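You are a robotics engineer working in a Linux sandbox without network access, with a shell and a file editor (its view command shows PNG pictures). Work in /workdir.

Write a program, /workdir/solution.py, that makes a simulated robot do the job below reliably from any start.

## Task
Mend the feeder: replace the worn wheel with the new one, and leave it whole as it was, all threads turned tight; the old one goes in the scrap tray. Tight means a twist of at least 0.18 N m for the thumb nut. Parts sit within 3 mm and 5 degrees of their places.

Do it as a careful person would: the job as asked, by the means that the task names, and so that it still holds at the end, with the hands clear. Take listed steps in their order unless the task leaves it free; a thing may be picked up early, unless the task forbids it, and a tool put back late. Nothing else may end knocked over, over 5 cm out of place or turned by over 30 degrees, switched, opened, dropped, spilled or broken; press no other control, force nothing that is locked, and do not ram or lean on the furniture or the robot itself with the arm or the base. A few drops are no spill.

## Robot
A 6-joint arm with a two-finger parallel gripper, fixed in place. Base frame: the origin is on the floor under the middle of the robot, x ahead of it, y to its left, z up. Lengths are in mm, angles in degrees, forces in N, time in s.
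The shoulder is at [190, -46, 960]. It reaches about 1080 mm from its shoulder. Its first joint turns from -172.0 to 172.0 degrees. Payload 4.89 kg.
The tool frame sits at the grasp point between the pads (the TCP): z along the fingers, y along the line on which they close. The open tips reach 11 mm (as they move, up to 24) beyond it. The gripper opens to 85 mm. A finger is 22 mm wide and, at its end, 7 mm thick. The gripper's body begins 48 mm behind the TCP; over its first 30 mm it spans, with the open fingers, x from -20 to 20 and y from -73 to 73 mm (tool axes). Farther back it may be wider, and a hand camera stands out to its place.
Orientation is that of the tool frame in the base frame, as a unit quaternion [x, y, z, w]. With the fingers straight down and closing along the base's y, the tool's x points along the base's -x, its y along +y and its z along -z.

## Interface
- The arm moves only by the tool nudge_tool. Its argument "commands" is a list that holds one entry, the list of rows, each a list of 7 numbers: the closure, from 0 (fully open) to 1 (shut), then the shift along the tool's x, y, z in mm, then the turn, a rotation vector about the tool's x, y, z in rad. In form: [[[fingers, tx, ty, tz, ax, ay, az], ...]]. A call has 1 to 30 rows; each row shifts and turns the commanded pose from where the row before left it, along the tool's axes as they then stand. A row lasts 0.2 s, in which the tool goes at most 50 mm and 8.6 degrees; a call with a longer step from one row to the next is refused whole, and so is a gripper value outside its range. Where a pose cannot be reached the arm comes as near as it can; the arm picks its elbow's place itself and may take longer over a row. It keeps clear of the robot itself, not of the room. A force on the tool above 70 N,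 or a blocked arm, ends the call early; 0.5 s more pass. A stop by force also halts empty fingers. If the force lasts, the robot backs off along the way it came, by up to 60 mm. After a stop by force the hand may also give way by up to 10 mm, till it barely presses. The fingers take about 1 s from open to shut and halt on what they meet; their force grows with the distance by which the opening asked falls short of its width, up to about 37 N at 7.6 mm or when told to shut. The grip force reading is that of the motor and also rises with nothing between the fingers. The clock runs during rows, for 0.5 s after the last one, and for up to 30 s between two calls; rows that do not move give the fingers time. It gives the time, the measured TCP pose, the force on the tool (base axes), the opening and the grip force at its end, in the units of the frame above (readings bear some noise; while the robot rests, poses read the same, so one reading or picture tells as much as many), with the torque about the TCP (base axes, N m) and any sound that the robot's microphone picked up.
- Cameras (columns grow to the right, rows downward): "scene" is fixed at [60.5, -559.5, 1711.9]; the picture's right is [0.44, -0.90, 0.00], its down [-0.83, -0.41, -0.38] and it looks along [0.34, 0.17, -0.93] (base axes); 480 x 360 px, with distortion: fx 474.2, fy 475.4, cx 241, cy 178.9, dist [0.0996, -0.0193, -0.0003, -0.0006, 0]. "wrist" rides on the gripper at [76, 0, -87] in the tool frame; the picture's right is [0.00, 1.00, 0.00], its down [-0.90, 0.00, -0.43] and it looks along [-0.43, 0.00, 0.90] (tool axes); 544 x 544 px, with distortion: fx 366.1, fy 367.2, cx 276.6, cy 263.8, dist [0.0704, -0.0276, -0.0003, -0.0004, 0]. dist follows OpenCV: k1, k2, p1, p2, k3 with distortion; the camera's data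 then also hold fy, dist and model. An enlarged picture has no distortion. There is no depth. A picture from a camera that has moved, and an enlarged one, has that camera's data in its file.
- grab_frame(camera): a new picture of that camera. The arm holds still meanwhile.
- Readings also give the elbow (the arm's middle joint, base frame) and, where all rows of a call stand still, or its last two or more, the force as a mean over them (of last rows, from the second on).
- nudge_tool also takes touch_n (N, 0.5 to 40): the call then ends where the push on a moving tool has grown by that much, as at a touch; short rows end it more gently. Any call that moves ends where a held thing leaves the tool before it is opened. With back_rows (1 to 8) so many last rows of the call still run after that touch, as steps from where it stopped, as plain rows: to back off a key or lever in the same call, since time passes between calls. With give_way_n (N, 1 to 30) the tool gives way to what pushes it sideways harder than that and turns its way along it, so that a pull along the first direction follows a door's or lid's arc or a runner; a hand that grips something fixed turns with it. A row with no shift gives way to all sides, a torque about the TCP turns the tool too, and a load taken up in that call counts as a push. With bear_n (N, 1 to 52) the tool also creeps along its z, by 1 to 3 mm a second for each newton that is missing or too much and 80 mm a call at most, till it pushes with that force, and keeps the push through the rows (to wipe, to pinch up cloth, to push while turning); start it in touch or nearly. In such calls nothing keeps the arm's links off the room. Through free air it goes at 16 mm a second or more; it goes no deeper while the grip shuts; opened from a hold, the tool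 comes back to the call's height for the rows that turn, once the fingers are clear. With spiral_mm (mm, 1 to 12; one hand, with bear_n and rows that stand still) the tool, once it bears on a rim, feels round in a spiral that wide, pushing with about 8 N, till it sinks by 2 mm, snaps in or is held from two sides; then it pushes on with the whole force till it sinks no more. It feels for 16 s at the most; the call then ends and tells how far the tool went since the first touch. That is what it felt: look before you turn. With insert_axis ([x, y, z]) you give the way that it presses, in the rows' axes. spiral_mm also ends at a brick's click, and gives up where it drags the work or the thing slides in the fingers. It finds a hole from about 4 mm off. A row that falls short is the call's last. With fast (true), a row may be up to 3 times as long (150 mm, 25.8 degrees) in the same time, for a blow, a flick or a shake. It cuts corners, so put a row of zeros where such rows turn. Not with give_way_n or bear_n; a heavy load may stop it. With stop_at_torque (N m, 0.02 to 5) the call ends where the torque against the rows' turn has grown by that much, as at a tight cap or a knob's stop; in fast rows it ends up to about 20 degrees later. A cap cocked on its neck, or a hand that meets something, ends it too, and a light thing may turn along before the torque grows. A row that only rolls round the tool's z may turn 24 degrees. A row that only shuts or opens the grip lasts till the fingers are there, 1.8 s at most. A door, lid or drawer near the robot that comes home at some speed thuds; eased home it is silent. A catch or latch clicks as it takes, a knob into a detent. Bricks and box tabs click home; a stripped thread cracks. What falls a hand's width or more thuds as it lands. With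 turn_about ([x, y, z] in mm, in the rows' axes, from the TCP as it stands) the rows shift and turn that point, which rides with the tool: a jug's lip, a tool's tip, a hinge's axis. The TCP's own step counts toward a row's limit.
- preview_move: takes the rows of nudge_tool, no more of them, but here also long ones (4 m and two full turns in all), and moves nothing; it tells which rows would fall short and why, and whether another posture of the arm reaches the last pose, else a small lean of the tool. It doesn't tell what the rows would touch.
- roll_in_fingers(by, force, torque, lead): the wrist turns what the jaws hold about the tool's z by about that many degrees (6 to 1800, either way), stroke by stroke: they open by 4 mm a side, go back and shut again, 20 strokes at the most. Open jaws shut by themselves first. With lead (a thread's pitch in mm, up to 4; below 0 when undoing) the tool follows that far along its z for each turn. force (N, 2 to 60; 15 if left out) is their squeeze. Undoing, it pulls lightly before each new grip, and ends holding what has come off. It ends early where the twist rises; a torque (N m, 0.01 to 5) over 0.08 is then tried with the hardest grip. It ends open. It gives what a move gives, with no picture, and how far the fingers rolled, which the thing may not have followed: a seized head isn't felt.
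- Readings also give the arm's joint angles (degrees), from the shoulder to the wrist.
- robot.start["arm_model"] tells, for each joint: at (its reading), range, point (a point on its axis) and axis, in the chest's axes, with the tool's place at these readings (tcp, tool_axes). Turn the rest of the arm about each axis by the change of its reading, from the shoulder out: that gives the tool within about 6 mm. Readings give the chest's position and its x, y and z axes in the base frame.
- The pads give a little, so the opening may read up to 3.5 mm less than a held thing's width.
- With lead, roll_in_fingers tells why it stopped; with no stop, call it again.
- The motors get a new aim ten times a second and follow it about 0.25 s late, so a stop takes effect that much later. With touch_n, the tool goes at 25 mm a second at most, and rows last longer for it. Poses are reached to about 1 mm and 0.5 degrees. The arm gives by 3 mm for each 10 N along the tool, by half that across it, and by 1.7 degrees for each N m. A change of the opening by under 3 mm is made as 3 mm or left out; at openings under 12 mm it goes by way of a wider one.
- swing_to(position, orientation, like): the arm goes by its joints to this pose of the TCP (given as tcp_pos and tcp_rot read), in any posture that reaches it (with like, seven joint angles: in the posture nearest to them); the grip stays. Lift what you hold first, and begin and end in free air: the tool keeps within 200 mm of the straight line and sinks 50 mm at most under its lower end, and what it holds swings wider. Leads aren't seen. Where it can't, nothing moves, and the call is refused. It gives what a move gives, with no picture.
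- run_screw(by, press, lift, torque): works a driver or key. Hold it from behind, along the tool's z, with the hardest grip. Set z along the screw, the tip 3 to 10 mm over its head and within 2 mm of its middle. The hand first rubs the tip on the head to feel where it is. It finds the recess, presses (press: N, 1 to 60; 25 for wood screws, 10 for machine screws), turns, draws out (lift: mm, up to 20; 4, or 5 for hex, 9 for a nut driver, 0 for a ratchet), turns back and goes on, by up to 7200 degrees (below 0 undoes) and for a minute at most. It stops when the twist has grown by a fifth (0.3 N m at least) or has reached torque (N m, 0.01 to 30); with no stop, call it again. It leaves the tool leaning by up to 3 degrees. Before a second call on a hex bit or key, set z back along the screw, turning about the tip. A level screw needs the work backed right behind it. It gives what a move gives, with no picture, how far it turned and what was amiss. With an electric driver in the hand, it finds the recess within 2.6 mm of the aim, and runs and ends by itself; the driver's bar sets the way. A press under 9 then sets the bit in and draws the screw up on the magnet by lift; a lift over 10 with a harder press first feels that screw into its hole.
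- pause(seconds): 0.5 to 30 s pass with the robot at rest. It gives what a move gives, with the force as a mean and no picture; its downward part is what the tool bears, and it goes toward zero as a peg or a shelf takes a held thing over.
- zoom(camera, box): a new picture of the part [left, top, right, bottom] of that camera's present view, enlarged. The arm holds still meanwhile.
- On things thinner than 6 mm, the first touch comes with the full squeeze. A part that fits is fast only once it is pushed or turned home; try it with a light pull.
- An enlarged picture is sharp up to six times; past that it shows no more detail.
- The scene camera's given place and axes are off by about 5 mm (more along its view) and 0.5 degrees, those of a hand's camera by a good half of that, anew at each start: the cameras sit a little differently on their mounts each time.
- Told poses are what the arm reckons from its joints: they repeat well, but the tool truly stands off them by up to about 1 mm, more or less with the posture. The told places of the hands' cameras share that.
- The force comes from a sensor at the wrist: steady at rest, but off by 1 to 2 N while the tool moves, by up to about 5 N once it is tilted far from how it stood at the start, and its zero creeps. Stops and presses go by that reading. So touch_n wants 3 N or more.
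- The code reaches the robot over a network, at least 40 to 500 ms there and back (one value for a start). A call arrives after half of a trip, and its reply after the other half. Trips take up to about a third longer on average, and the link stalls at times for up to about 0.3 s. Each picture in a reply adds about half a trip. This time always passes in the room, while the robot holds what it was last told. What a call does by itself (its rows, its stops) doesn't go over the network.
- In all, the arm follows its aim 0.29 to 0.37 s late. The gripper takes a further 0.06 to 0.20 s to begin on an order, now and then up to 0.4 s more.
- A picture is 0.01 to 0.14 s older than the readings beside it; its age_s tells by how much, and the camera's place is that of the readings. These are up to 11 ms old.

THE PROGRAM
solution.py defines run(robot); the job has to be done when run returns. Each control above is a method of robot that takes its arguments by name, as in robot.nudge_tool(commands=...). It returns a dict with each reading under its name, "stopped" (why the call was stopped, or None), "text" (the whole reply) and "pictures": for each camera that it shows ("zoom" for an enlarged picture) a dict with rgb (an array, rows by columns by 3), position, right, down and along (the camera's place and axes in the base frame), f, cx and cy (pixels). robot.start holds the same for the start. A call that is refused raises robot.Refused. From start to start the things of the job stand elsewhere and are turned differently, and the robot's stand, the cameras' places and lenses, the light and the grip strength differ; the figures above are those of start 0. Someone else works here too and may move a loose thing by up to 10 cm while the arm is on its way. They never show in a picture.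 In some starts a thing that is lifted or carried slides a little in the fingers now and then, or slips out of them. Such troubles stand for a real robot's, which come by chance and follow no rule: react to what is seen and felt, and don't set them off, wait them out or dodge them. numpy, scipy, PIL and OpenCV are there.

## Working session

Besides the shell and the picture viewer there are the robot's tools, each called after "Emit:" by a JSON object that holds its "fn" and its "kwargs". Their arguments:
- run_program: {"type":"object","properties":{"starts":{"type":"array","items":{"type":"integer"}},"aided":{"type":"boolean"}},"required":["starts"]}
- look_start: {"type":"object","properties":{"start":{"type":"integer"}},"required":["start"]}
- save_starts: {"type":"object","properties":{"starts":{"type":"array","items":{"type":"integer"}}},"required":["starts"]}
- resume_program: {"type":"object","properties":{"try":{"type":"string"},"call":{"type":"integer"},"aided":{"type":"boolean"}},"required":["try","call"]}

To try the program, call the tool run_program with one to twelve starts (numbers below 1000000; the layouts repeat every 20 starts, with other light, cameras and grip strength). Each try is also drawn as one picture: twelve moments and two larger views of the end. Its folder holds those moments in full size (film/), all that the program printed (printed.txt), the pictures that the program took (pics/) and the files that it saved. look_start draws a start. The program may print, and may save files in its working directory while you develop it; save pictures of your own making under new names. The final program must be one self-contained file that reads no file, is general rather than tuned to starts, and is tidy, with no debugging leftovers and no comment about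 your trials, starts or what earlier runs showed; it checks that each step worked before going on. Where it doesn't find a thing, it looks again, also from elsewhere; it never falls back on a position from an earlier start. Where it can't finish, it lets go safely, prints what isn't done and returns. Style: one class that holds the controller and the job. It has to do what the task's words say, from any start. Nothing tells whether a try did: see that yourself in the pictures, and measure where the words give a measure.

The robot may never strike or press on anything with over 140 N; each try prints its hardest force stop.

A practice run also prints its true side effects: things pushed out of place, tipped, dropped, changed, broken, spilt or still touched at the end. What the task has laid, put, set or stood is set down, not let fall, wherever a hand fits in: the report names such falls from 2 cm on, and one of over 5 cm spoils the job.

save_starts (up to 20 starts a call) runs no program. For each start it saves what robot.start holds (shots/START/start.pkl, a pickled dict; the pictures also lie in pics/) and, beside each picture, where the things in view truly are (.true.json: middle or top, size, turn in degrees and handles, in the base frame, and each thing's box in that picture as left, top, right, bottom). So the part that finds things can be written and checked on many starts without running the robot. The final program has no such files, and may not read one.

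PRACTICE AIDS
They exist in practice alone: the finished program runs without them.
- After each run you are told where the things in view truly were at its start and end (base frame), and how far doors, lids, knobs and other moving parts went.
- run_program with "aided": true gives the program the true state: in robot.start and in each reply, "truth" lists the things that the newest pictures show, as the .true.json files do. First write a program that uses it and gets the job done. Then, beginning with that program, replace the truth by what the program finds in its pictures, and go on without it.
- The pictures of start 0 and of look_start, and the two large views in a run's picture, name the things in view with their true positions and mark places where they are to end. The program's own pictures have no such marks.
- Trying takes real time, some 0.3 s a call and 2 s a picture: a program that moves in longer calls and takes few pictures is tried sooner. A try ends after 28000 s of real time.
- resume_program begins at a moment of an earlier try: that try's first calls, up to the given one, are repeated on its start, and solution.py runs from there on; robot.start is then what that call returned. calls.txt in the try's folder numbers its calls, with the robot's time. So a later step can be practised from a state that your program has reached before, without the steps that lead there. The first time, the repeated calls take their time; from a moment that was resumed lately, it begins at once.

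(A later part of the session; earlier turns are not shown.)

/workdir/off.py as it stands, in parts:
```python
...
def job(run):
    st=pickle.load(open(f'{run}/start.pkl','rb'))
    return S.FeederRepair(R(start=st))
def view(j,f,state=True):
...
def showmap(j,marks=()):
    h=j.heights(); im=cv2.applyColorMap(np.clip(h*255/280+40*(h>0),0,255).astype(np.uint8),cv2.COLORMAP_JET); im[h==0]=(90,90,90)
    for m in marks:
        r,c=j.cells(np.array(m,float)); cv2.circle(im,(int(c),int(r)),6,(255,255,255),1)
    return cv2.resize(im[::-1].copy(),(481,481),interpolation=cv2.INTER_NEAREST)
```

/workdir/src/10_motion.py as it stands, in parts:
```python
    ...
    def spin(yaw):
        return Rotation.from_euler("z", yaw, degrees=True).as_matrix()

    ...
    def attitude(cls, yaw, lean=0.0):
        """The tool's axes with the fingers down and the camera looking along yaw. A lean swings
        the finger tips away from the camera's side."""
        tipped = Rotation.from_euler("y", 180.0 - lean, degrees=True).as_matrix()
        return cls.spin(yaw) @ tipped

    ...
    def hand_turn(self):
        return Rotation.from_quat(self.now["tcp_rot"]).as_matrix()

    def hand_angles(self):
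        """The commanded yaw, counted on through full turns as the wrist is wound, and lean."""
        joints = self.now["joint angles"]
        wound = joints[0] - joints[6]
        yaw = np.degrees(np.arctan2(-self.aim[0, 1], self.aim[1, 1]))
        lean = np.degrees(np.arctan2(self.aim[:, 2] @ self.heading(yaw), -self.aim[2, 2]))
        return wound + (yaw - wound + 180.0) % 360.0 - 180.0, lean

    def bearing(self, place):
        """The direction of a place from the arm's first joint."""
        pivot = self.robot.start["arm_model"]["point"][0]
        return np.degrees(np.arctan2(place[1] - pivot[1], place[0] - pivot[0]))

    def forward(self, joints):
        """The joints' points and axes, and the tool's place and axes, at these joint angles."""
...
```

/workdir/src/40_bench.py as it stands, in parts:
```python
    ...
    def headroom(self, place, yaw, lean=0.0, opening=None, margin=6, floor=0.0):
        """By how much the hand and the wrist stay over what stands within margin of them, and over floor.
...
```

```bash
cd /workdir; cat > t23.py <<'E'
import sys,glob,pickle
run,a,b=sys.argv[1],int(sys.argv[2]),int(sys.argv[3]); key=sys.argv[4] if len(sys.argv)>4 else 'nut'
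for f in sorted(glob.glob(f'runs/{run}/v*.pkl'),key=lambda f:int(f.split('/v')[-1][:-4])):
    n=int(f.split('/v')[-1][:-4])
    if a<=n<=b:
        l=pickle.load(open(f,'rb'))
        print(n,l['time_s'],l['tag'][:30],[(t.get('centre'),t.get('tilt'),t.get('turn')) for t in l.get('truth') or [] if key in t['name'] and 'centre' in t])
E
python3 t23.py 019_start16 100 160; echo; python3 t23.py 019_start3 480 520;  sed -n '/^495 /,/^512 /p' runs/019_start3/log.txt | cut -c1-180
```

```text
106 206.1 look<l<overlook<all_sightings [([562.0, -599.0, 752.0], 90, None), ([505.0, -622.0, 846.0], 0, None)]
109 211.7 look<l<overlook<find [([562.0, -599.0, 752.0], 90, None), ([505.0, -622.0, 846.0], 0, None)]
111 213.8 look_closely<inspect<find<stan [([562.0, -599.0, 752.0], 90, None), ([505.0, -622.0, 846.0], 0, None)]
122 242.4 look<l<park<stand_up [([505.0, -440.0, 776.0], 89, None), ([505.0, -622.0, 846.0], 0, None)]
129 258.4 look<l<overlook<park [([504.0, -439.0, 752.0], 90, None), ([505.0, -622.0, 846.0], 0, None)]
132 261.9 look<l<overlook<all_sightings [([504.0, -439.0, 752.0], 90, None), ([505.0, -622.0, 846.0], 0, None)]
135 267.1 look<l<overlook<find [([504.0, -439.0, 752.0], 90, None), ([505.0, -622.0, 846.0], 0, None)]
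137 269.1 look_closely<inspect<find<stan [([504.0, -439.0, 752.0], 90, None), ([505.0, -622.0, 846.0], 0, None)]
140 273.5 look<l<overlook<find [([504.0, -439.0, 752.0], 90, None), ([505.0, -622.0, 846.0], 0, None)]
142 275.4 look_closely<inspect<find<stan [([504.0, -439.0, 752.0], 90, None), ([505.0, -622.0, 846.0], 0, None)]
152 297.1 look<l<overlook<all_sightings [([575.0, -406.0, 752.0], 90, None), ([505.0, -622.0, 846.0], 0, None)]
155 301.9 look<l<overlook<find [([575.0, -406.0, 752.0], 90, None), ([505.0, -622.0, 846.0], 0, None)]
157 303.7 look_closely<inspect<find<stan [([575.0, -406.0, 752.0], 90, None), ([505.0, -622.0, 846.0], 0, None)]

485 803.3 look<l<park<stand_up [([531.0, 425.0, 747.0], 0, None), ([613.0, 464.0, 776.0], 90, None)]
492 815.0 look<l<overlook<park [([531.0, 425.0, 747.0], 0, None), ([613.0, 464.0, 752.0], 90, None)]
495 817.5 look<l<overlook<all_sightings [([531.0, 425.0, 747.0], 0, None), ([613.0, 464.0, 752.0], 90, None)]
498 822.6 look<l<overlook<find [([531.0, 425.0, 747.0], 0, None), ([613.0, 464.0, 752.0], 90, None)]
500 823.7 look_closely<inspect<find<stan [([531.0, 425.0, 747.0], 0, None), ([613.0, 464.0, 752.0], 90, None)]
510 842.4 look<l<overlook<all_sightings [([531.0, 425.0, 747.0], 0, None), ([588.0, 519.0, 752.0], 90, None)]
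513 847.2 look<l<overlook<find [([531.0, 425.0, 747.0], 0, None), ([588.0, 519.0, 752.0], 90, None)]
515 848.4 look_closely<inspect<find<stan [([531.0, 425.0, 747.0], 0, None), ([588.0, 519.0, 752.0], 90, None)]
495 t817.5 grab look<l<overlook<all_sightings p[608.9, 466.1, 930.2] j7=-10.6 F[0.5, -0.5, -1.3] Mz-0.02 o36.9/0   
   # sightings 'right thumb nut', [[612.41, 465.72, 755.3 ], [695.87, 577.75, 755.3 ], [777.82, 336.62, 755.3 ]]
496 t821.6 nudg travel<overlook<find<stand_up p[613.3, 465.4, 930.5] j7=-10.8 F[0.4, 0.0, -0.9] Mz-0.03 o36.9/0   
498 t822.6 grab look<l<overlook<find p[613.3, 465.4, 930.4] j7=-10.8 F[0.3, 0.2, -0.8] Mz-0.03 o36.9/0   
500 t823.7 zoom look_closely<inspect<find<stand_up p[613.3, 465.4, 930.4] j7=-10.8 F[0.2, 0.0, -0.8] Mz-0.03 o36.9/0   
   # inspect 'right thumb nut', [612.41, 465.72, 755.3 ], [-2.69,  0.16, -2.8 ], 'on its side', -10
501 t826.1 nudg open_to<grasp<stand_up<pick_up p[613.3, 465.3, 930.4] j7=-10.8 F[0.3, -0.1, -0.7] Mz-0.02 o36.9/0   
502 t828.7 nudg travel<grasp<stand_up<pick_up p[596.6, 468.3, 905.5] j7=43.6 F[-1.0, -0.5, -1.3] Mz0.08 o36.9/0   
503 t830.3 nudg travel<grasp<stand_up<pick_up p[597.4, 468.6, 797.3] j7=43.6 F[-0.1, -0.3, -0.7] Mz0.05 o36.9/0   
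504 t832.6 nudg reach_down<grasp<stand_up<pick_up p[597.0, 467.6, 767.2] j7=43.5 F[-0.7, -0.2, -1.0] Mz0.06 o36.9/0 {'touch_n': 5.0}  
505 t834.2 nudg open_to<squeeze<grasp<stand_up p[597.0, 467.6, 767.2] j7=43.5 F[-0.8, -0.4, -1.2] Mz0.08 o0.0/29   
506 t835.7 nudg open_to<draw_back p[597.0, 467.6, 767.2] j7=43.5 F[-0.7, -0.1, -1.1] Mz0.05 o28.1/0   
507 t838.9 nudg move_to_height<draw_back p[596.9, 467.3, 905.5] j7=43.5 F[-0.8, -0.6, -1.2] Mz0.08 o28.1/0   
   # draw_back 
508 t841.4 nudg travel<overlook<all_sightings<find p[609.4, 466.6, 929.8] j7=-10.7 F[-0.1, -0.5, -0.5] Mz0.0 o28.1/0   
510 t842.4 grab look<l<overlook<all_sightings p[609.3, 466.5, 929.7] j7=-10.6 F[0.0, -0.3, -0.5] Mz-0.01 o28.1/0   
   # sightings 'right thumb nut', [[586.97, 522.24, 755.3 ], [777.54, 337.55, 755.3 ]]
511 t846.2 nudg travel<overlook<find<stand_up p[587.2, 522.1, 930.9] j7=-10.2 F[-0.2, -0.5, -0.4] Mz0.01 o28.1/0   
513 t847.2 grab look<l<overlook<find p[587.3, 522.0, 930.8] j7=-10.2 F[-0.1, -0.7, -0.4] Mz0.01 o28.1/0   
515 t848.4 zoom look_closely<inspect<find<stand_up p[587.3, 522.0, 930.8] j7=-10.2 F[-0.1, -0.7, -0.5] Mz-0.01 o28.1/0   
   # inspect 'right thumb nut', [586.97, 522.24, 755.3 ], [-2.28, -1.81, -2.8 ], 'on its side', -13
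   # best_stance 'right thumb nut', [587.12, 519.89, 772.35], 77, 0.0, 0.0
516 t850.5 nudg open_to<grasp<stand_up<pick_up p[587.3, 522.0, 930.8] j7=-10.3 F[0.5, -0.8, -0.2] Mz-0.01 o24.7/0   
517 t852.2 nudg travel<grasp<stand_up<pick_up p[586.5, 519.7, 904.6] j7=-43.7 F[0.8, 0.3, -0.4] Mz-0.02 o24.7/0   
518 t853.8 nudg travel<grasp<stand_up<pick_up p[587.7, 519.7, 803.2] j7=-43.6 F[0.1, 0.1, -0.6] Mz0.02 o24.7/0   
519 t856.1 nudg reach_down<grasp<stand_up<pick_up p[587.0, 520.0, 772.0] j7=-43.6 F[-0.4, 0.7, -0.3] Mz-0.02 o24.7/0 {'touch_n': 5.0}  
520 t857.5 nudg open_to<squeeze<grasp<stand_up p[587.0, 520.0, 771.9] j7=-43.6 F[-0.6, 0.6, -0.3] Mz0.0 o14.8/36   
   # note_hold 'right thumb nut', [ 0.05, -0.  , 19.4 ], -0.07
521 t858.8 nudg move_to_height<grasp<stand_up<pick_up p[586.7, 519.8, 793.9] j7=-43.6 F[0.8, -0.1, -1.2] Mz-0.02 o14.8/36   
   # grasp 'right thumb nut', 'on its side', [587.12, 519.89, 772.35], 77, 0.0, 0.0
522 t861.0 nudg travel<park<stand_up<pick_up p[649.6, 455.9, 796.4] j7=-40.4 F[0.2, -0.1, -1.0] Mz-0.02 o14.8/36   
524 t862.0 grab look<l<park<stand_up p[649.8, 455.7, 795.8] j7=-40.4 F[0.2, 0.2, -0.5] Mz-0.02 o14.8/36   
525 t866.0 nudg move_to_height<set_down<park<stand_up p[649.8, 455.7, 772.1] j7=-40.4 F[1.3, -0.5, -0.3] Mz-0.01 o14.8/36 {'touch_n': 4.0} stopped in row 17: the force on the tool 
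526 t867.2 nudg open_to<set_down<park<stand_up p[649.7, 455.7, 772.1] j7=-40.4 F[0.9, -0.5, -0.7] Mz-0.01 o25.5/0   
527 t868.7 nudg move_to_height<set_down<park<stand_up p[649.9, 455.7, 797.3] j7=-40.4 F[0.3, -0.4, -1.1] Mz-0.02 o25.5/0   
528 t870.3 nudg move_to_height<travel<overlook<park p[649.4, 455.6, 904.9] j7=-40.4 F[0.6, -0.4, -0.8] Mz-0.03 o25.5/0   
529 t872.1 nudg travel<overlook<park<stand_up p[649.7, 455.7, 930.2] j7=-10.1 F[0.5, -0.2, -0.7] Mz-0.02 o25.5/0   
531 t873.0 grab look<l<overlook<park p[649.8, 455.8, 930.3] j7=-10.2 F[0.7, -0.2, -0.8] Mz-0.03 o25.5/0   
532 t874.5 nudg travel<overlook<all_sightings<find p[649.8, 455.8, 930.3] j7=-10.2 F[0.6, -0.2, -0.6] Mz-0.02 o25.5/0   
534 t875.4 grab look<l<overlook<all_sightings p[649.8, 455.8, 930.3] j7=-10.2 F[0.7, -0.2, -0.8] Mz-0.02 o25.5/0   
   # sightings 'right thumb nut', [[650.27, 455.18, 755.3 ], [665.43, 594.39, 755.3 ]]
535 t879.4 nudg travel<overlook<find<stand_up p[650.3, 454.5, 930.3] j7=-10.3 F[1.1, -0.4, -1.1] Mz-0.01 o25.5/0   
537 t880.3 grab look<l<overlook<find p[650.1, 454.8, 930.2] j7=-10.3 F[1.2, -0.2, -1.3] Mz-0.01 o25.5/0   
539 t881.4 zoom look_closely<inspect<find<stand_up p[650.1, 454.8, 930.2] j7=-10.3 F[1.2, -0.3, -1.1] Mz-0.02 o25.5/0   
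   # inspect 'right thumb nut', [650.27, 455.18, 755.3 ], [-3.24,  1.68, -2.8 ], 'on its side', -23
   # best_stance 'right thumb nut', [647.03, 456.87, 771.85], -23, 0.0, 0.0
540 t884.4 nudg open_to<grasp<stand_up<pick_up p[650.1, 454.8, 930.2] j7=-10.3 F[1.2, -0.2, -1.3] Mz-0.02 o36.4/0   
541 t886.9 nudg travel<grasp<stand_up<pick_up p[647.0, 457.3, 905.3] j7=50.1 F[0.6, -0.5, -0.5] Mz0.01 o36.9/0   
542 t888.5 nudg travel<grasp<stand_up<pick_up p[647.4, 456.9, 802.1] j7=49.9 F[0.2, 0.0, -0.4] Mz0.0 o36.4/0   
543 t890.8 nudg reach_down<grasp<stand_up<pick_up p[647.3, 456.8, 771.8] j7=49.9 F[0.4, -0.3, -0.4] Mz0.01 o36.4/0 {'touch_n': 5.0}  
544 t892.2 nudg open_to<squeeze<grasp<stand_up p[647.3, 456.8, 772.0] j7=49.9 F[0.3, -0.2, -0.4] Mz0.0 o26.0/35   
   # note_hold 'right thumb nut', [ 0.23, -0.  , 19.5 ], -0.06
545 t893.5 nudg move_to_height<grasp<stand_up<pick_up p[647.3, 456.7, 793.8] j7=49.9 F[0.5, 0.2, -0.8] Mz-0.01 o26.0/36   
   # grasp 'right thumb nut', 'on its side', [647.03, 456.87, 771.85], -23, 0.0, 0.0
546 t898.0 nudg travel<park<stand_up<pick_up p[600.2, 465.2, 795.1] j7=19.1 F[0.6, -0.5, -1.3] Mz0.02 o26.0/36   
548 t899.0 grab look<l<park<stand_up p[600.1, 465.2, 795.0] j7=19.2 F[0.6, -0.6, -1.5] Mz0.01 o26.0/36   
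549 t902.9 nudg move_to_height<set_down<park<stand_up p[599.8, 465.5, 771.8] j7=19.2 F[1.1, -0.6, -0.8] Mz0.0 o26.0/36 {'touch_n': 4.0} stopped in row 16: the force on the tool cha
550 t904.3 nudg open_to<set_down<park<stand_up p[599.8, 465.5, 771.8] j7=19.2 F[1.2, -0.7, -0.8] Mz0.0 o36.9/0   
551 t905.8 nudg move_to_height<set_down<park<stand_up p[599.9, 465.2, 796.9] j7=19.2 F[0.9, 0.0, -1.2] Mz-0.01 o36.9/0   
552 t907.4 nudg move_to_height<travel<overlook<park p[600.2, 466.1, 905.8] j7=19.4 F[0.8, -0.7, -1.2] Mz-0.03 o36.9/0   
553 t909.1 nudg travel<overlook<park<stand_up p[599.0, 465.3, 930.0] j7=-10.8 F[0.0, -0.9, -1.6] Mz-0.02 o36.9/0   
555 t910.1 grab look<l<overlook<park p[599.3, 465.4, 929.8] j7=-10.7 F[0.2, -0.8, -1.6] Mz-0.02 o36.9/0   
556 t911.5 nudg travel<overlook<all_sightings<find p[599.3, 465.4, 929.8] j7=-10.7 F[0.4, -0.9, -1.6] Mz-0.01 o36.9/0   
558 t912.5 grab look<l<overlook<all_sightings p[599.3, 465.4, 929.8] j7=-10.7 F[0.2, -0.9, -1.7] Mz-0.02 o36.9/0   
   # sightings 'right thumb nut', [[603.64, 466.46, 755.3 ], [681.4 , 574.59, 755.3 ]]
559 t916.6 nudg travel<overlook<find<stand_up p[603.8, 466.4, 930.8] j7=-10.8 F[0.0, 0.0, -1.0] Mz-0.01 o36.9/0   
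561 t917.5 grab look<l<overlook<find p[603.8, 466.5, 931.0] j7=-10.8 F[0.2, 0.3, -0.9] Mz-0.01 o36.9/0   
563 t918.7 zoom look_closely<inspect<find<stand_up p[603.8, 466.5, 931.0] j7=-10.8 F[0.2, 0.0, -0.9] Mz-0.01 o36.9/0   
   # inspect 'right thumb nut', [603.64, 466.46, 755.3 ], [-3.61, -0.59, -2.8 ], 'on its side', 10
564 t921.5 nudg open_to<grasp<stand_up<pick_up p[603.8, 466.5, 931.0] j7=-10.8 F[0.0, 0.0, -0.9] Mz0.0 o36.9/0   
565 t923.7 nudg travel<grasp<stand_up<pick_up p[587.7, 463.4, 905.8] j7=20.7 F[-0.6, -0.4, -1.4] Mz0.07 o36.9/0   
566 t925.2 nudg travel<grasp<stand_up<pick_up p[587.5, 464.3, 796.5] j7=20.7 F[-0.6, -0.5, -0.6] Mz0.07 o36.9/0   
567 t927.6 nudg reach_down<grasp<stand_up<pick_up p[587.4, 463.4, 767.6] j7=20.6 F[-0.6, -0.6, -1.6] Mz0.07 o36.9/0 {'touch_n': 5.0}  
568 t928.9 nudg open_to<squeeze<grasp<stand_up p[587.4, 463.3, 767.6] j7=20.6 F[-0.6, -0.6, -1.8] Mz0.07 o26.0/36   
   # note_hold 'right thumb nut', [-1.88,  0.  , 19.76], 35.01
569 t930.3 nudg move_to_height<grasp<stand_up<pick_up p[587.2, 463.2, 789.4] j7=20.6 F[0.2, -1.2, -2.4] Mz0.12 o26.0/35   
   # grasp 'right thumb nut', 'on its side', [587.4 , 463.57, 767.34], 10, 35.0, 2.3
570 t937.5 nudg travel<park<stand_up<pick_up p[584.8, 457.7, 881.6] j7=-142.2 F[-1.1, -0.8, -1.6] Mz0.15 o26.0/35   
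571 t940.0 nudg travel<park<stand_up<pick_up p[584.9, 458.3, 786.3] j7=-142.1 F[-1.3, -1.3, -1.4] Mz0.21 o26.0/36   
573 t940.9 grab look<l<park<stand_up p[584.9, 458.3, 786.5] j7=-142.1 F[-1.1, -1.6, -1.4] Mz0.23 o26.0/36   
574 t944.8 nudg move_to_height<set_down<park<stand_up p[585.0, 458.4, 764.0] j7=-142.1 F[-0.6, -1.0, -0.7] Mz0.17 o26.0/36 {'touch_n': 4.0} stopped in row 16: the force on the tool
575 t946.2 nudg open_to<set_down<park<stand_up p[585.0, 458.4, 764.0] j7=-142.1 F[-0.7, -1.2, -0.9] Mz0.16 o36.9/0   
576 t947.7 nudg move_to_height<set_down<park<stand_up p[585.3, 458.0, 789.4] j7=-142.1 F[-1.2, -1.1, -1.4] Mz0.17 o36.9/0   
577 t949.5 nudg move_to_height<travel<overlook<park p[585.0, 458.3, 904.8] j7=-142.1 F[-1.2, -1.2, -1.2] Mz0.17 o36.9/0   
578 t954.5 nudg travel<overlook<park<stand_up p[599.2, 456.2, 930.5] j7=-10.9 F[-0.4, -0.6, -0.6] Mz-0.02 o36.9/0   
580 t955.4 grab look<l<overlook<park p[599.2, 456.2, 930.4] j7=-11.0 F[-0.2, -0.7, -0.7] Mz-0.02 o36.9/0   
581 t956.9 nudg travel<overlook<all_sightings<find p[599.8, 455.2, 930.3] j7=-11.1 F[-0.4, -0.3, -0.6] Mz-0.02 o36.9/0   
583 t957.9 grab look<l<overlook<all_sightings p[599.6, 455.4, 930.2] j7=-11.1 F[-0.2, -0.2, -0.4] Mz-0.02 o36.9/0   
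   # sightings 'right thumb nut', [[598.55, 456.11, 755.3 ], [556.82, 357.32, 755.3 ], [697.61, 578.96, 755.3 ], [780.95, 334.75, 755.3 ]]
584 t961.7 nudg travel<overlook<find<stand_up p[599.1, 456.4, 930.2] j7=-11.0 F[0.4, 0.1, -0.7] Mz0.0 o36.9/0   
586 t962.6 grab look<l<overlook<find p[599.1, 456.4, 930.1] j7=-11.0 F[0.6, -0.2, -0.7] Mz0.0 o36.9/0   
588 t963.8 zoom look_closely<inspect<find<stand_up p[599.1, 456.4, 930.2] j7=-11.0 F[0.3, 0.1, -0.6] Mz0.0 o36.9/0   
   # inspect 'right thumb nut', [598.55, 456.11, 755.3 ], [ 0.24, -0.06,  0.79], 'upright', -1
   # best_stance 'right thumb nut', [598.79, 456.05, 767.44], 119, 0.0, 0.0
589 t966.0 nudg open_to<grasp<pick_up p[599.1, 456.4, 930.2] j7=-11.0 F[0.6, 0.1, -0.7] Mz-0.01 o36.9/0   
590 t969.2 nudg travel<grasp<pick_up p[598.9, 456.1, 905.4] j7=-89.9 F[0.9, -0.4, -0.3] Mz-0.01 o36.9/0   
591 t970.7 nudg travel<grasp<pick_up p[598.1, 455.8, 797.3] j7=-89.8 F[0.6, -0.9, -0.2] Mz0.0 o36.9/0   
593 t971.7 zoom look_closely<inspect<grasp<pick_up p[598.1, 455.7, 797.5] j7=-89.8 F[0.6, -0.9, -0.3] Mz-0.01 o36.9/0   
   # inspect 'right thumb nut', [598.79, 456.05, 756.09], [ 0.37, -0.58, -0.37], 'upright', 0
594 t973.0 nudg centre_on<reach_down<grasp<pick_up p[599.1, 455.4, 797.6] j7=-89.9 F[0.1, -1.0, -0.1] Mz-0.01 o36.9/0   
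595 t975.3 nudg reach_down<grasp<pick_up p[599.5, 456.0, 767.1] j7=-89.9 F[0.5, -0.7, -0.4] Mz0.0 o36.9/0 {'touch_n': 5.0}  
596 t976.9 nudg open_to<squeeze<grasp<pick_up p[599.5, 456.0, 767.1] j7=-89.9 F[0.6, -0.5, -0.3] Mz0.0 o24.7/36   
   # note_hold 'right thumb nut', [ 0.34,  0.  , 11.38], 0.09
597 t978.2 nudg move_to_height<grasp<pick_up p[599.2, 455.9, 789.1] j7=-89.9 F[0.5, 0.0, -1.2] Mz-0.01 o24.7/36   
   # grasp 'right thumb nut', 'upright', [598.79, 456.05, 767.44], 119, 0.0, 0.0
599 t979.1 zoom look_closely<check_hold<pick_up p[599.3, 456.0, 789.1] j7=-89.9 F[0.6, -0.1, -1.2] Mz-0.01 o24.7/36   
   # check_hold 'right thumb nut', 0.63, [ 0.18, -0.18, 11.84], -0.26
600 t982.5 nudg travel<toss p[646.3, 334.3, 874.5] j7=-65.6 F[-1.0, -1.3, 0.0] Mz0.1 o24.7/36   
601 t983.6 nudg open_to<toss p[646.2, 334.3, 874.5] j7=-65.6 F[-1.0, -1.4, 0.3] Mz0.1 o35.9/0   
602 t984.8 nudg open_to<draw_back<toss p[646.3, 334.3, 874.5] j7=-65.6 F[-0.9, -1.3, 0.3] Mz0.11 o40.8/0   
603 t986.1 nudg move_to_height<draw_back<toss p[646.3, 334.0, 905.0] j7=-65.7 F[-1.2, -1.5, -0.6] Mz0.14 o40.8/0   
   # draw_back 
604 t989.7 nudg travel<overlook<all_sightings<find p[646.3, 334.4, 930.3] j7=-11.2 F[0.7, -0.6, -0.9] Mz-0.04 o40.8/0   
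606 t990.7 grab look<l<overlook<all_sightings p[646.3, 334.3, 930.3] j7=-11.3 F[0.6, -0.5, -0.8] Mz-0.03 o40.8/0   
   # sightings 'right thumb nut', [[558.38, 354.31, 755.3 ], [785.94, 182.55, 755.3 ], [608.14, 551.54, 755.3 ]]
607 t994.8 nudg travel<overlook<find<stand_up p[558.6, 354.2, 930.4] j7=-12.5 F[0.8, -0.8, -0.3] Mz0.01 o40.8/0   
609 t995.8 grab look<l<overlook<find p[558.7, 354.4, 930.3] j7=-12.5 F[0.8, -1.1, -0.4] Mz0.0 o40.8/0   
611 t996.9 zoom look_closely<inspect<find<stand_up p[558.7, 354.4, 930.3] j7=-12.5 F[0.7, -1.1, -0.4] Mz0.01 o40.8/0   
   # inspect 'right thumb nut', [558.38, 354.31, 755.3 ], None
612 t1000.8 nudg travel<overlook<find<stand_up p[786.1, 182.3, 930.2] j7=-10.2 F[0.3, -0.4, -0.8] Mz-0.01 o40.8/0   
614 t1001.7 grab look<l<overlook<find p[785.9, 182.5, 930.1] j7=-10.3 F[0.0, -0.9, -0.2] Mz-0.04 o40.8/0   
616 t1002.9 zoom look_closely<inspect<find<stand_up p[785.9, 182.5, 930.1] j7=-10.3 F[0.1, -0.8, -0.3] Mz-0.03 o40.8/0   
   # inspect 'right thumb nut', [785.94, 182.55, 755.3 ], None
617 t1007.4 nudg travel<overlook<find<stand_up p[607.6, 552.0, 966.9] j7=-9.7 F[0.9, -0.2, -0.9] Mz-0.01 o40.8/0   
619 t1008.3 grab look<l<overlook<find p[607.9, 551.8, 967.2] j7=-9.8 F[0.8, -0.4, -0.8] Mz-0.01 o40.8/0   
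621 t1009.5 zoom look_closely<inspect<find<stand_up p[607.9, 551.8, 967.2] j7=-9.8 F[0.8, -0.3, -0.9] Mz0.0 o40.8/0   
   # inspect 'right thumb nut', [608.14, 551.54, 755.3 ], None
622 t1012.7 nudg travel<overlook<all_sightings<find p[646.3, 333.7, 1079.7] j7=-11.6 F[0.5, -0.7, -0.4] Mz-0.01 o40.8/0   
624 t1013.6 grab look<l<overlook<all_sightings p[646.4, 333.8, 1079.8] j7=-11.6 F[0.4, -0.7, -0.9] Mz-0.02 o40.8/0   
   # sightings 'right thumb nut', [[783.27, 186.29, 755.3 ]]
625 t1020.1 nudg travel<overlook<find<stand_up p[783.9, 187.4, 929.9] j7=99.7 F[1.0, 0.0, -0.3] Mz0.01 o40.8/0   
627 t1021.2 grab look<l<overlook<find p[783.9, 187.4, 930.0] j7=99.6 F[1.1, 0.0, -0.2] Mz0.01 o40.8/0   
629 t1022.4 zoom look_closely<inspect<find<stand_up p[783.9, 187.4, 929.9] j7=99.6 F[1.1, 0.2, 0.0] Mz0.0 o40.8/0   
   # inspect 'right thumb nut', [783.27, 186.29, 755.3 ], [ 2.65,  1.27, -2.8 ], 'on its side', -93
630 t1025.8 nudg open_to<grasp<stand_up<pick_up p[783.9, 187.4, 929.9] j7=99.6 F[1.1, 0.0, -0.1] Mz0.01 o36.9/0   
631 t1027.8 nudg travel<grasp<stand_up<pick_up p[786.0, 200.1, 906.0] j7=111.7 F[0.3, -0.6, 0.6] Mz-0.07 o36.9/0   
632 t1029.3 nudg travel<grasp<stand_up<pick_up p[786.5, 200.1, 796.7] j7=111.8 F[-0.2, -1.1, -0.1] Mz-0.03 o36.9/0   
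633 t1031.6 nudg reach_down<grasp<stand_up<pick_up p[786.2, 200.2, 767.5] j7=111.7 F[-0.3, -1.5, 0.4] Mz-0.02 o36.9/0 {'touch_n': 5.0}  
634 t1033.0 nudg open_to<squeeze<grasp<stand_up p[786.9, 199.8, 767.6] j7=111.7 F[0.2, -1.9, 0.5] Mz-0.03 o26.0/36   
   # note_hold 'right thumb nut', [-1.36, -0.  , 19.41], 35.05
635 t1034.3 nudg move_to_height<grasp<stand_up<pick_up p[787.0, 200.0, 789.5] j7=111.7 F[-0.2, -0.8, -0.5] Mz-0.03 o26.0/36   
   # grasp 'right thumb nut', 'on its side', [786.52, 200.38, 767.34], -93, 35.0, 0.0
636 t1042.0 nudg travel<park<stand_up<pick_up p[651.8, 365.9, 892.8] j7=-58.5 F[0.5, -0.7, -0.1] Mz-0.06 o26.0/36   
637 t1046.8 nudg travel<park<stand_up<pick_up p[573.2, 463.0, 800.1] j7=-163.6 F[-0.5, -0.8, -1.5] Mz0.12 o25.5/36   
638 t1047.9 nudg travel<park<stand_up<pick_up p[575.4, 462.1, 786.6] j7=-163.7 F[-0.6, -1.0, -1.9] Mz0.12 o25.5/35   
640 t1048.8 grab look<l<park<stand_up p[575.3, 462.1, 786.7] j7=-163.7 F[-0.6, -1.3, -2.0] Mz0.14 o25.5/36   
641 t1053.5 nudg move_to_height<set_down<park<stand_up p[576.5, 463.1, 764.8] j7=-163.7 F[-0.7, -1.0, -2.1] Mz0.13 o25.5/36 {'touch_n': 4.0} stopped in row 20: the force on the too
642 t1054.7 nudg open_to<set_down<park<stand_up p[576.1, 462.9, 766.0] j7=-163.7 F[-1.1, -0.8, -1.5] Mz0.1 o37.7/0   {'the forearm leant on something, up to 33 N': '', 'hardest pre
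643 t1056.2 nudg move_to_height<set_down<park<stand_up p[575.4, 462.1, 786.8] j7=-163.9 F[-0.9, -1.0, -1.8] Mz0.11 o37.7/0   {'the forearm leant on something, up to 32 N': '', 'har
644 t1058.1 nudg move_to_height<travel<overlook<park p[575.6, 462.0, 905.5] j7=-163.9 F[-0.7, -0.9, -1.7] Mz0.1 o37.7/0   {'hardest press of base, trunk or arm so far': '62 N'}
645 t1063.4 nudg travel<overlook<park<stand_up p[589.7, 466.0, 930.8] j7=-10.5 F[0.8, -0.3, -0.8] Mz-0.03 o37.7/0   {'hardest press of base, trunk or arm so far': '62 N'}
647 t1064.4 grab look<l<overlook<park p[589.7, 465.9, 930.9] j7=-10.5 F[1.1, -0.1, -1.0] Mz-0.05 o37.7/0   
648 t1065.7 nudg travel<overlook<all_sightings<find p[591.7, 466.3, 929.7] j7=-10.9 F[0.3, -0.5, -0.3] Mz-0.02 o37.7/0   {'hardest press of base, trunk or arm so far': '62 N'}
650 t1066.7 grab look<l<overlook<all_sightings p[591.6, 466.2, 929.7] j7=-10.9 F[0.5, -0.3, -0.2] Mz-0.01 o37.7/0   
   # sightings 'right thumb nut', [[589.21, 466.59, 755.3 ], [666.66, 570.74, 755.3 ]]
651 t1070.4 nudg travel<overlook<find<stand_up p[589.3, 466.7, 930.4] j7=-10.7 F[0.8, -0.3, 0.0] Mz-0.03 o37.7/0   {'hardest press of base, trunk or arm so far': '62 N'}
653 t1071.5 grab look<l<overlook<find p[589.4, 466.6, 930.5] j7=-10.7 F[0.8, -0.5, -0.1] Mz-0.02 o37.7/0   
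655 t1072.6 zoom look_closely<inspect<find<stand_up p[589.4, 466.6, 930.5] j7=-10.7 F[0.7, -0.5, -0.2] Mz-0.03 o37.7/0   
   # inspect 'right thumb nut', [589.21, 466.59, 755.3 ], [-0.1 ,  0.17,  0.01], 'upright', -1
   # best_stance 'right thumb nut', [589.11, 466.75, 766.66], 119, 0.0, 0.0
656 t1074.4 nudg open_to<grasp<pick_up p[589.4, 466.6, 930.5] j7=-10.7 F[0.7, -0.4, 0.0] Mz-0.03 o37.7/0   {'hardest press of base, trunk or arm so far': '62 N'}
657 t1077.5 nudg travel<grasp<pick_up p[589.1, 466.9, 904.9] j7=-88.6 F[1.1, -0.1, 0.2] Mz-0.04 o37.7/0   {'hardest press of base, trunk or arm so far': '62 N'}
658 t1079.1 nudg travel<grasp<pick_up p[588.9, 467.1, 796.5] j7=-88.4 F[0.4, -0.3, 0.1] Mz-0.02 o37.7/0   {'hardest press of base, trunk or arm so far': '62 N'}
660 t1080.0 zoom look_closely<inspect<grasp<pick_up p[589.2, 466.8, 796.9] j7=-88.5 F[0.2, -0.2, -0.2] Mz-0.02 o37.7/0   
   # inspect 'right thumb nut', [589.11, 466.75, 755.31], [ 0.71, -0.84,  0.27], 'upright', 0
661 t1081.3 nudg centre_on<reach_down<grasp<pick_up p[589.7, 465.7, 796.9] j7=-88.6 F[-0.1, -0.3, 0.3] Mz-0.01 o37.7/0   {'hardest press of base, trunk or arm so far': '62 N'}
662 t1083.7 nudg reach_down<grasp<pick_up p[590.2, 466.2, 766.7] j7=-88.5 F[0.8, -0.3, -0.1] Mz0.0 o37.7/0 {'touch_n': 5.0}  {'hardest press of base, trunk or arm so far': '62 N'}
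663 t1085.2 nudg open_to<squeeze<grasp<pick_up p[590.2, 466.1, 766.8] j7=-88.5 F[0.7, -0.2, 0.1] Mz0.0 o24.7/36   {'hardest press of base, trunk or arm so far': '62 N'}
   # note_hold 'right thumb nut', [ 0.  ,  0.  , 11.22], 0.07
664 t1086.5 nudg move_to_height<grasp<pick_up p[589.7, 466.0, 789.2] j7=-88.5 F[0.7, 0.0, -1.1] Mz-0.03 o24.7/36   {'hardest press of base, trunk or arm so far': '62 N'}
   # grasp 'right thumb nut', 'upright', [589.11, 466.75, 766.66], 119, 0.0, 0.0
666 t1087.5 zoom look_closely<check_hold<pick_up p[589.7, 466.1, 789.0] j7=-88.5 F[0.8, 0.1, -1.0] Mz-0.03 o24.7/36   
   # check_hold 'right thumb nut', 0.6, [ 0.02, -0.18, 11.69], -0.22
667 t1089.0 nudg travel<park<put_aside p[609.2, 455.7, 790.5] j7=-86.1 F[0.4, 0.1, -0.5] Mz-0.02 o24.7/36   {'hardest press of base, trunk or arm so far': '62 N'}
669 t1089.9 grab look<l<park<put_aside p[609.3, 455.7, 790.6] j7=-86.1 F[0.3, 0.3, -0.5] Mz-0.02 o24.7/36   
670 t1094.0 nudg move_to_height<set_down<park<put_aside p[609.7, 455.8, 767.0] j7=-86.1 F[0.8, 0.2, -0.5] Mz-0.01 o24.7/36 {'touch_n': 4.0} stopped in row 17: the force on the tool
671 t1095.4 nudg open_to<set_down<park<put_aside p[609.7, 455.9, 767.0] j7=-86.1 F[0.8, 0.4, -0.5] Mz-0.01 o35.9/0   {'hardest press of base, trunk or arm so far': '62 N'}
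672 t1096.9 nudg move_to_height<set_down<park<put_aside p[609.1, 455.9, 791.5] j7=-86.1 F[0.2, -0.4, -0.6] Mz-0.04 o35.9/0   {'hardest press of base, trunk or arm so far': '62 N'}
673 t1098.7 nudg move_to_height<travel<overlook<park p[608.9, 455.7, 905.6] j7=-86.1 F[0.5, -0.4, -0.9] Mz-0.03 o35.9/0   {'hardest press of base, trunk or arm so far': '62 N'}
674 t1101.7 nudg travel<overlook<park<put_aside p[609.4, 455.7, 930.7] j7=-10.4 F[0.6, -0.2, -0.7] Mz-0.04 o35.9/0   {'hardest press of base, trunk or arm so far': '62 N'}
676 t1102.6 grab look<l<overlook<park p[609.4, 455.7, 930.4] j7=-10.5 F[0.6, 0.0, -0.5] Mz-0.05 o35.9/0   
677 t1104.2 nudg open_to<take_off<toss p[609.4, 455.7, 930.4] j7=-10.6 F[0.6, -0.3, -0.5] Mz-0.05 o52.0/0   {'hardest press of base, trunk or arm so far': '62 N'}
678 t1106.4 nudg travel<take_off<toss p[629.4, 354.9, 905.5] j7=20.8 F[1.0, -0.1, -0.2] Mz-0.02 o52.0/0   {'hardest press of base, trunk or arm so far': '62 N'}
679 t1107.4 nudg travel<take_off<toss p[629.7, 355.9, 887.7] j7=20.8 F[0.7, -0.1, -0.5] Mz-0.01 o52.0/0   {'hardest press of base, trunk or arm so far': '62 N'}
680 t1110.0 nudg reach_down<take_off<toss p[629.8, 356.0, 855.4] j7=20.8 F[0.1, -0.5, 0.4] Mz0.0 o52.0/0 {'touch_n': 5.0}  {'hardest press of base, trunk or arm so far': '62 N'}
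681 t1111.5 nudg open_to<squeeze<take_off<toss p[629.5, 356.0, 855.4] j7=20.7 F[0.5, -0.3, 0.6] Mz0.0 o40.0/36   {'hardest press of base, trunk or arm so far': '62 N'}
   # note_hold 'cover', [ 0.07, -0.  , 16.1 ], 0.1
682 t1113.6 nudg move_to_height<take_off<toss p[629.5, 356.1, 882.7] j7=20.7 F[1.0, -0.2, -0.5] Mz-0.03 o40.0/36 {'touch_n': 40.0}  {'hardest press of base, trunk or arm so far': '
684 t1114.6 zoom look_closely<check_hold<take_off<toss p[629.6, 356.1, 882.6] j7=20.7 F[0.9, -0.3, -0.6] Mz-0.02 o40.0/36   
   # check_hold 'cover', 0.41, [-0.16, -0.3 , 16.23], 0.14
686 t1115.8 grab look<l<take_off<toss p[629.6, 356.1, 882.6] j7=20.7 F[1.0, -0.2, -0.7] Mz-0.02 o40.0/36   
687 t1118.7 nudg travel<toss p[514.5, 354.9, 884.4] j7=13.4 F[1.0, 0.1, -1.0] Mz-0.03 o40.0/36   {'hardest press of base, trunk or arm so far': '62 N'}
688 t1119.9 nudg open_to<toss p[514.6, 354.9, 884.4] j7=13.4 F[1.1, 0.3, -0.6] Mz-0.04 o50.4/0   {'hardest press of base, trunk or arm so far': '62 N'}
689 t1121.0 nudg open_to<draw_back<toss p[514.6, 354.9, 884.4] j7=13.4 F[1.3, 0.2, -0.3] Mz-0.03 o55.1/0   {'hardest press of base, trunk or arm so far': '62 N'}
690 t1122.2 nudg move_to_height<draw_back<toss p[514.6, 354.6, 905.0] j7=13.4 F[0.9, -0.1, -0.7] Mz-0.04 o55.1/0   {'hardest press of base, trunk or arm so far': '62 N'}
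   # draw_back 
691 t1123.7 nudg travel<overlook<all_sightings<find p[514.6, 355.3, 930.1] j7=-13.3 F[0.8, -1.4, -1.0] Mz-0.02 o55.1/0   {'hardest press of base, trunk or arm so far': '62 N'}
693 t1124.7 grab look<l<overlook<all_sightings p[514.5, 355.3, 929.9] j7=-13.2 F[0.8, -1.6, -0.9] Mz-0.02 o55.1/0   
   # sightings 'cover', []
694 t1127.8 nudg move_to_height<travel<overlook<all_sightings p[515.2, 355.5, 1080.3] j7=-13.2 F[0.1, -0.5, -0.5] Mz-0.04 o55.1/0   {'hardest press of base, trunk or arm so far': '
695 t1128.8 nudg travel<overlook<all_sightings<find p[514.1, 354.8, 1080.0] j7=-13.7 F[0.5, -0.6, -0.4] Mz-0.04 o55.1/0   {'hardest press of base, trunk or arm so far': '62 N'}
697 t1129.7 grab look<l<overlook<all_sightings p[514.1, 354.9, 1079.9] j7=-13.7 F[0.5, -0.4, -0.6] Mz-0.04 o55.1/0   
   # sightings 'cover', []
698 t1132.5 nudg travel<overlook<sightings_on_feeder<all_sightings p[629.8, 415.0, 959.3] j7=-11.4 F[0.7, -0.4, 0.2] Mz-0.02 o55.1/0   {'hardest press of base, trunk or arm so far'
700 t1133.4 grab look<l<overlook<sightings_on_feeder p[629.5, 415.2, 959.7] j7=-11.3 F[0.7, -0.8, -0.1] Mz-0.03 o55.1/0   
702 t1134.6 zoom look_closely<sightings_on_feeder<all_sightings<find p[629.6, 415.2, 959.7] j7=-11.3 F[0.9, -0.8, 0.0] Mz-0.02 o55.1/0   
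704 t1135.7 zoom look_closely<sightings_on_feeder<all_sightings<find p[629.6, 415.2, 959.7] j7=-11.3 F[0.7, -0.8, 0.0] Mz-0.02 o55.1/0   
   # sightings_on_feeder 'cover', []
705 t1138.0 nudg travel<overlook<all_sightings<find p[628.1, 246.0, 1080.7] j7=-12.1 F[0.3, -0.4, -1.1] Mz-0.01 o55.1/0   {'hardest press of base, trunk or arm so far': '62 N'}
707 t1139.0 grab look<l<overlook<all_sightings p[628.1, 246.1, 1080.5] j7=-12.1 F[0.3, 0.1, -0.5] Mz-0.02 o55.1/0   
   # sightings 'cover', []
708 t1141.9 nudg travel<overlook<all_sightings<find p[459.1, 315.7, 1079.9] j7=-15.3 F[0.9, -0.2, -0.3] Mz-0.01 o55.1/0   {'hardest press of base, trunk or arm so far': '62 N'}
710 t1142.8 grab look<l<overlook<all_sightings p[459.6, 315.5, 1079.9] j7=-15.3 F[1.1, 0.0, -0.4] Mz-0.02 o55.1/0   
   # sightings 'cover', []
711 t1146.0 nudg travel<overlook<all_sightings<find p[630.0, 425.5, 1080.7] j7=-10.7 F[0.7, 0.1, -0.5] Mz-0.02 o55.1/0   {'hardest press of base, trunk or arm so far': '62 N'}
713 t1146.9 grab look<l<overlook<all_sightings p[629.9, 425.3, 1080.8] j7=-10.7 F[0.7, 0.1, -0.4] Mz-0.01 o55.1/0   
   # sightings 'cover', []
714 t1150.3 nudg travel<overlook<all_sightings<find p[799.1, 314.5, 1079.8] j7=-9.8 F[0.9, -0.9, -0.6] Mz-0.03 o55.1/0   {'hardest press of base, trunk or arm so far': '62 N'}
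716 t1151.2 grab look<l<overlook<all_sightings p[798.9, 314.8, 1079.8] j7=-9.8 F[0.6, -0.7, -0.4] Mz-0.02 o55.1/0   
   # sightings 'cover', []
717 t1153.6 nudg travel<overlook<all_sightings<find p[739.1, 432.4, 1080.3] j7=-9.6 F[0.1, 0.3, -0.4] Mz-0.02 o55.1/0   {'hardest press of base, trunk or arm so far': '62 N'}
719 t1154.6 grab look<l<overlook<all_sightings p[739.2, 432.4, 1080.2] j7=-9.6 F[0.1, -0.2, -0.2] Mz-0.01 o55.1/0   
   # sightings 'cover', []
720 t1158.3 nudg travel<overlook<all_sightings<find p[499.4, 445.6, 1079.6] j7=-12.4 F[1.1, -0.2, -0.4] Mz0.01 o55.1/0   {'hardest press of base, trunk or arm so far': '62 N'}
722 t1159.3 grab look<l<overlook<all_sightings p[499.9, 445.7, 1079.7] j7=-12.4 F[1.2, -0.4, -0.7] Mz0.0 o55.1/0   
   # sightings 'cover', []
723 t1163.6 nudg travel<overlook<all_sightings<find p[298.4, 356.4, 1079.7] j7=-18.0 F[1.0, -0.7, 0.5] Mz-0.03 o55.1/0   {'hardest press of base, trunk or arm so far': '62 N'}
725 t1164.6 grab look<l<overlook<all_sightings p[299.1, 356.7, 1080.2] j7=-18.0 F[1.1, -0.6, 0.6] Mz-0.02 o55.1/0   
   # sightings 'cover', []
726 t1167.7 nudg travel<overlook<all_sightings<find p[429.0, 175.3, 1080.8] j7=-19.1 F[1.1, 0.1, -0.8] Mz-0.01 o55.1/0   {'hardest press of base, trunk or arm so far': '62 N'}
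728 t1168.7 grab look<l<overlook<all_sightings p[428.9, 175.8, 1080.8] j7=-19.0 F[0.7, 0.0, -0.8] Mz-0.01 o55.1/0   
   # sightings 'cover', []
729 t1172.7 nudg travel<overlook<all_sightings<find p[829.4, 174.9, 1080.4] j7=-9.8 F[0.7, -0.5, 0.2] Mz-0.01 o55.1/0   {'hardest press of base, trunk or arm so far': '62 N'}
731 t1173.8 grab look<l<overlook<all_sightings p[829.2, 174.9, 1080.5] j7=-9.8 F[0.5, -0.8, 0.1] Mz0.0 o55.1/0   
   # sightings 'cover', []
```

```bash
cd /workdir; for d in runs/01[5-9]_*; do n=$(grep -c "leant" $d/log.txt); [ $n -gt 0 ] && { echo $d $n; grep -m2 "leant" $d/log.txt | cut -c1-330; }; done; ls runs/019_start3 | grep -v '^v[0-9]'; tail -12 runs/019_start3/printed.txt | cut -c1-400
```

```text
runs/019_start3 3
641 t1053.5 nudg move_to_height<set_down<park<stand_up p[576.5, 463.1, 764.8] j7=-163.7 F[-0.7, -1.0, -2.1] Mz0.13 o25.5/36 {'touch_n': 4.0} stopped in row 20: the force on the tool changed by as much  {'the forearm leant on something, up to 62 N': '', 'hardest press of base, trunk or arm so far': '62 N'}
642 t1054.7 nudg open_to<set_down<park<stand_up p[576.1, 462.9, 766.0] j7=-163.7 F[-1.1, -0.8, -1.5] Mz0.1 o37.7/0   {'the forearm leant on something, up to 33 N': '', 'hardest press of base, trunk or arm so far': '62 N'}
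calls.txt
film
film.png
log.txt
pics
printed.txt
solution.py
start.pkl
toss.txt
FAILED the cover was not found 731
```

```bash
cd /workdir; cat > t24.py <<'E'
from off import *
r='runs/019_start3'; j=job(r); v=view(j,f'{r}/v640.pkl')
print(j.now['joint angles'],j.now['elbow'],j.now['tcp_pos']); j.aim=j.hand_turn(); print(j.hand_angles(), j.feeder)
pts,axes,tcp,turn=j.forward(np.array(j.now['joint angles'])); print(pts,axes)
place=np.array([576.5,463.1,764.8]); yaw,lean=j.hand_angles()
turn, arm = j.attitude(yaw, lean), j.spin(j.bearing(place))
wrist, link = -242.0 * turn[:, 2], np.cross(arm[:, 1], turn[:, 2])
forearm = wrist + 100.0 * link / np.linalg.norm(link) - 65.0 * arm[:, 1]
print('model',place+wrist,place+forearm,[j.headroom(place,yaw,lean,37,m) for m in (0,4,10)])
print([(t['name'],t.get('centre') or t.get('top'),t.get('size')) for t in v.truth])
st=pickle.load(open(f'{r}/start.pkl','rb'))
print([(t['name'],t.get('centre') or t.get('top'),t.get('size')) for t in st['truth']])
cv2.imwrite('m.png',np.hstack([showmap(j,[pts[4],pts[5],place]),cv2.resize(st['pictures']['scene']['rgb'][...,::-1],(641,481))]))
E
python3 t24.py
```

```text
Traceback (most recent call last):
  File "/workdir/t24.py", line 3, in <module>
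    print(j.now['joint angles'],j.now['elbow'],j.now['tcp_pos']); j.aim=j.hand_turn(); print(j.hand_angles(), j.feeder)
                                ~~~~~^^^^^^^^^
KeyError: 'elbow'
```

View /workdir/m.png

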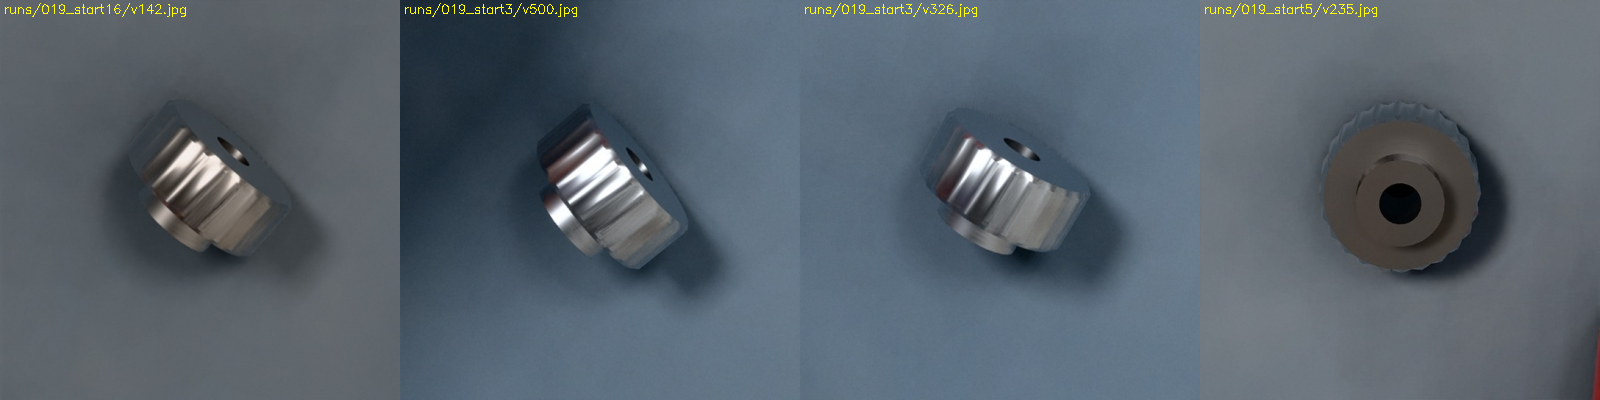

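```bash
cd /workdir; sed -i "s/j.now\['elbow'\],//" t24.py; python3 t24.py
```

```text
[38.0, 51.5, 0.0, 110.7, 213.3, 111.1, -163.7] [575.3, 462.1, 786.7]
(np.float64(191.60488067613312), np.float64(-54.05841751431322)) namespace(centre=array([629.49, 355.49, 854.3 ]), yaw=np.float64(-0.13616620708028565), facing=np.float64(89.8638337929197))
[[  60.1     0.1   960.  ]
 [ -24.82  108.83  960.  ]
 [ -24.82  108.83  960.  ]
 [ 317.95  210.45 1224.54]
 [ 412.28  284.2   851.31]
 [ 334.12  384.21  851.29]
 [ 462.89  439.19  870.5 ]] [[ 0.    0.    1.  ]
 [-0.62  0.79  0.  ]
 [ 0.    0.    0.  ]
 [-0.62  0.79  0.  ]
 [ 0.62 -0.79 -0.  ]
 [-0.49 -0.39 -0.78]
 [ 0.79  0.16 -0.59]]
model [384.58 423.69 906.84] [380.1  332.37 830.25] [np.float64(2.372937705331765), np.float64(2.372937705331765), np.float64(2.372937705331765)]
[('new wheel', [796.0, 322.0, 748.0], [24.0, 23.0, 16.0]), ('feeder cover', [630.0, 355.0, 835.0], [112.0, 40.0, 8.0]), ('thumb nut', [531.0, 425.0, 747.0], [26.0, 25.0, 15.0]), ('thumb nut', [589.0, 464.0, 771.0], [26.0, 25.0, 15.0]), ('scrap tray', [447.0, 322.0, 744.0], [104.0, 84.0]), ('scrap tray', [447.0, 322.0, 752.0], [110.0, 90.0, 25.0]), ('feeder leaflet', [653.0, 668.0, 873.0], [420.0, 193.0, 265.0]), ('insulating tape', [270.0, 745.0, 749.0], [62.0, 62.0, 19.0])]
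[('new wheel', [796.0, 322.0, 748.0], [24.0, 23.0, 16.0]), ('feeder cover', [630.0, 355.0, 835.0], [112.0, 40.0, 8.0]), ('thumb nut', [588.0, 355.0, 846.0], [26.0, 25.0, 15.0]), ('thumb nut', [672.0, 355.0, 846.0], [26.0, 25.0, 15.0]), ('scrap tray', [454.0, 322.0, 744.0], [104.0, 84.0]), ('yellow plug', [173.0, 233.0, 747.0], [16.0, 16.0, 50.0]), ('blue plug', [105.0, 295.0, 746.0], [16.0, 13.0, 53.0]), ('scrap tray', [454.0, 322.0, 752.0], [110.0, 90.0, 25.0])]
```

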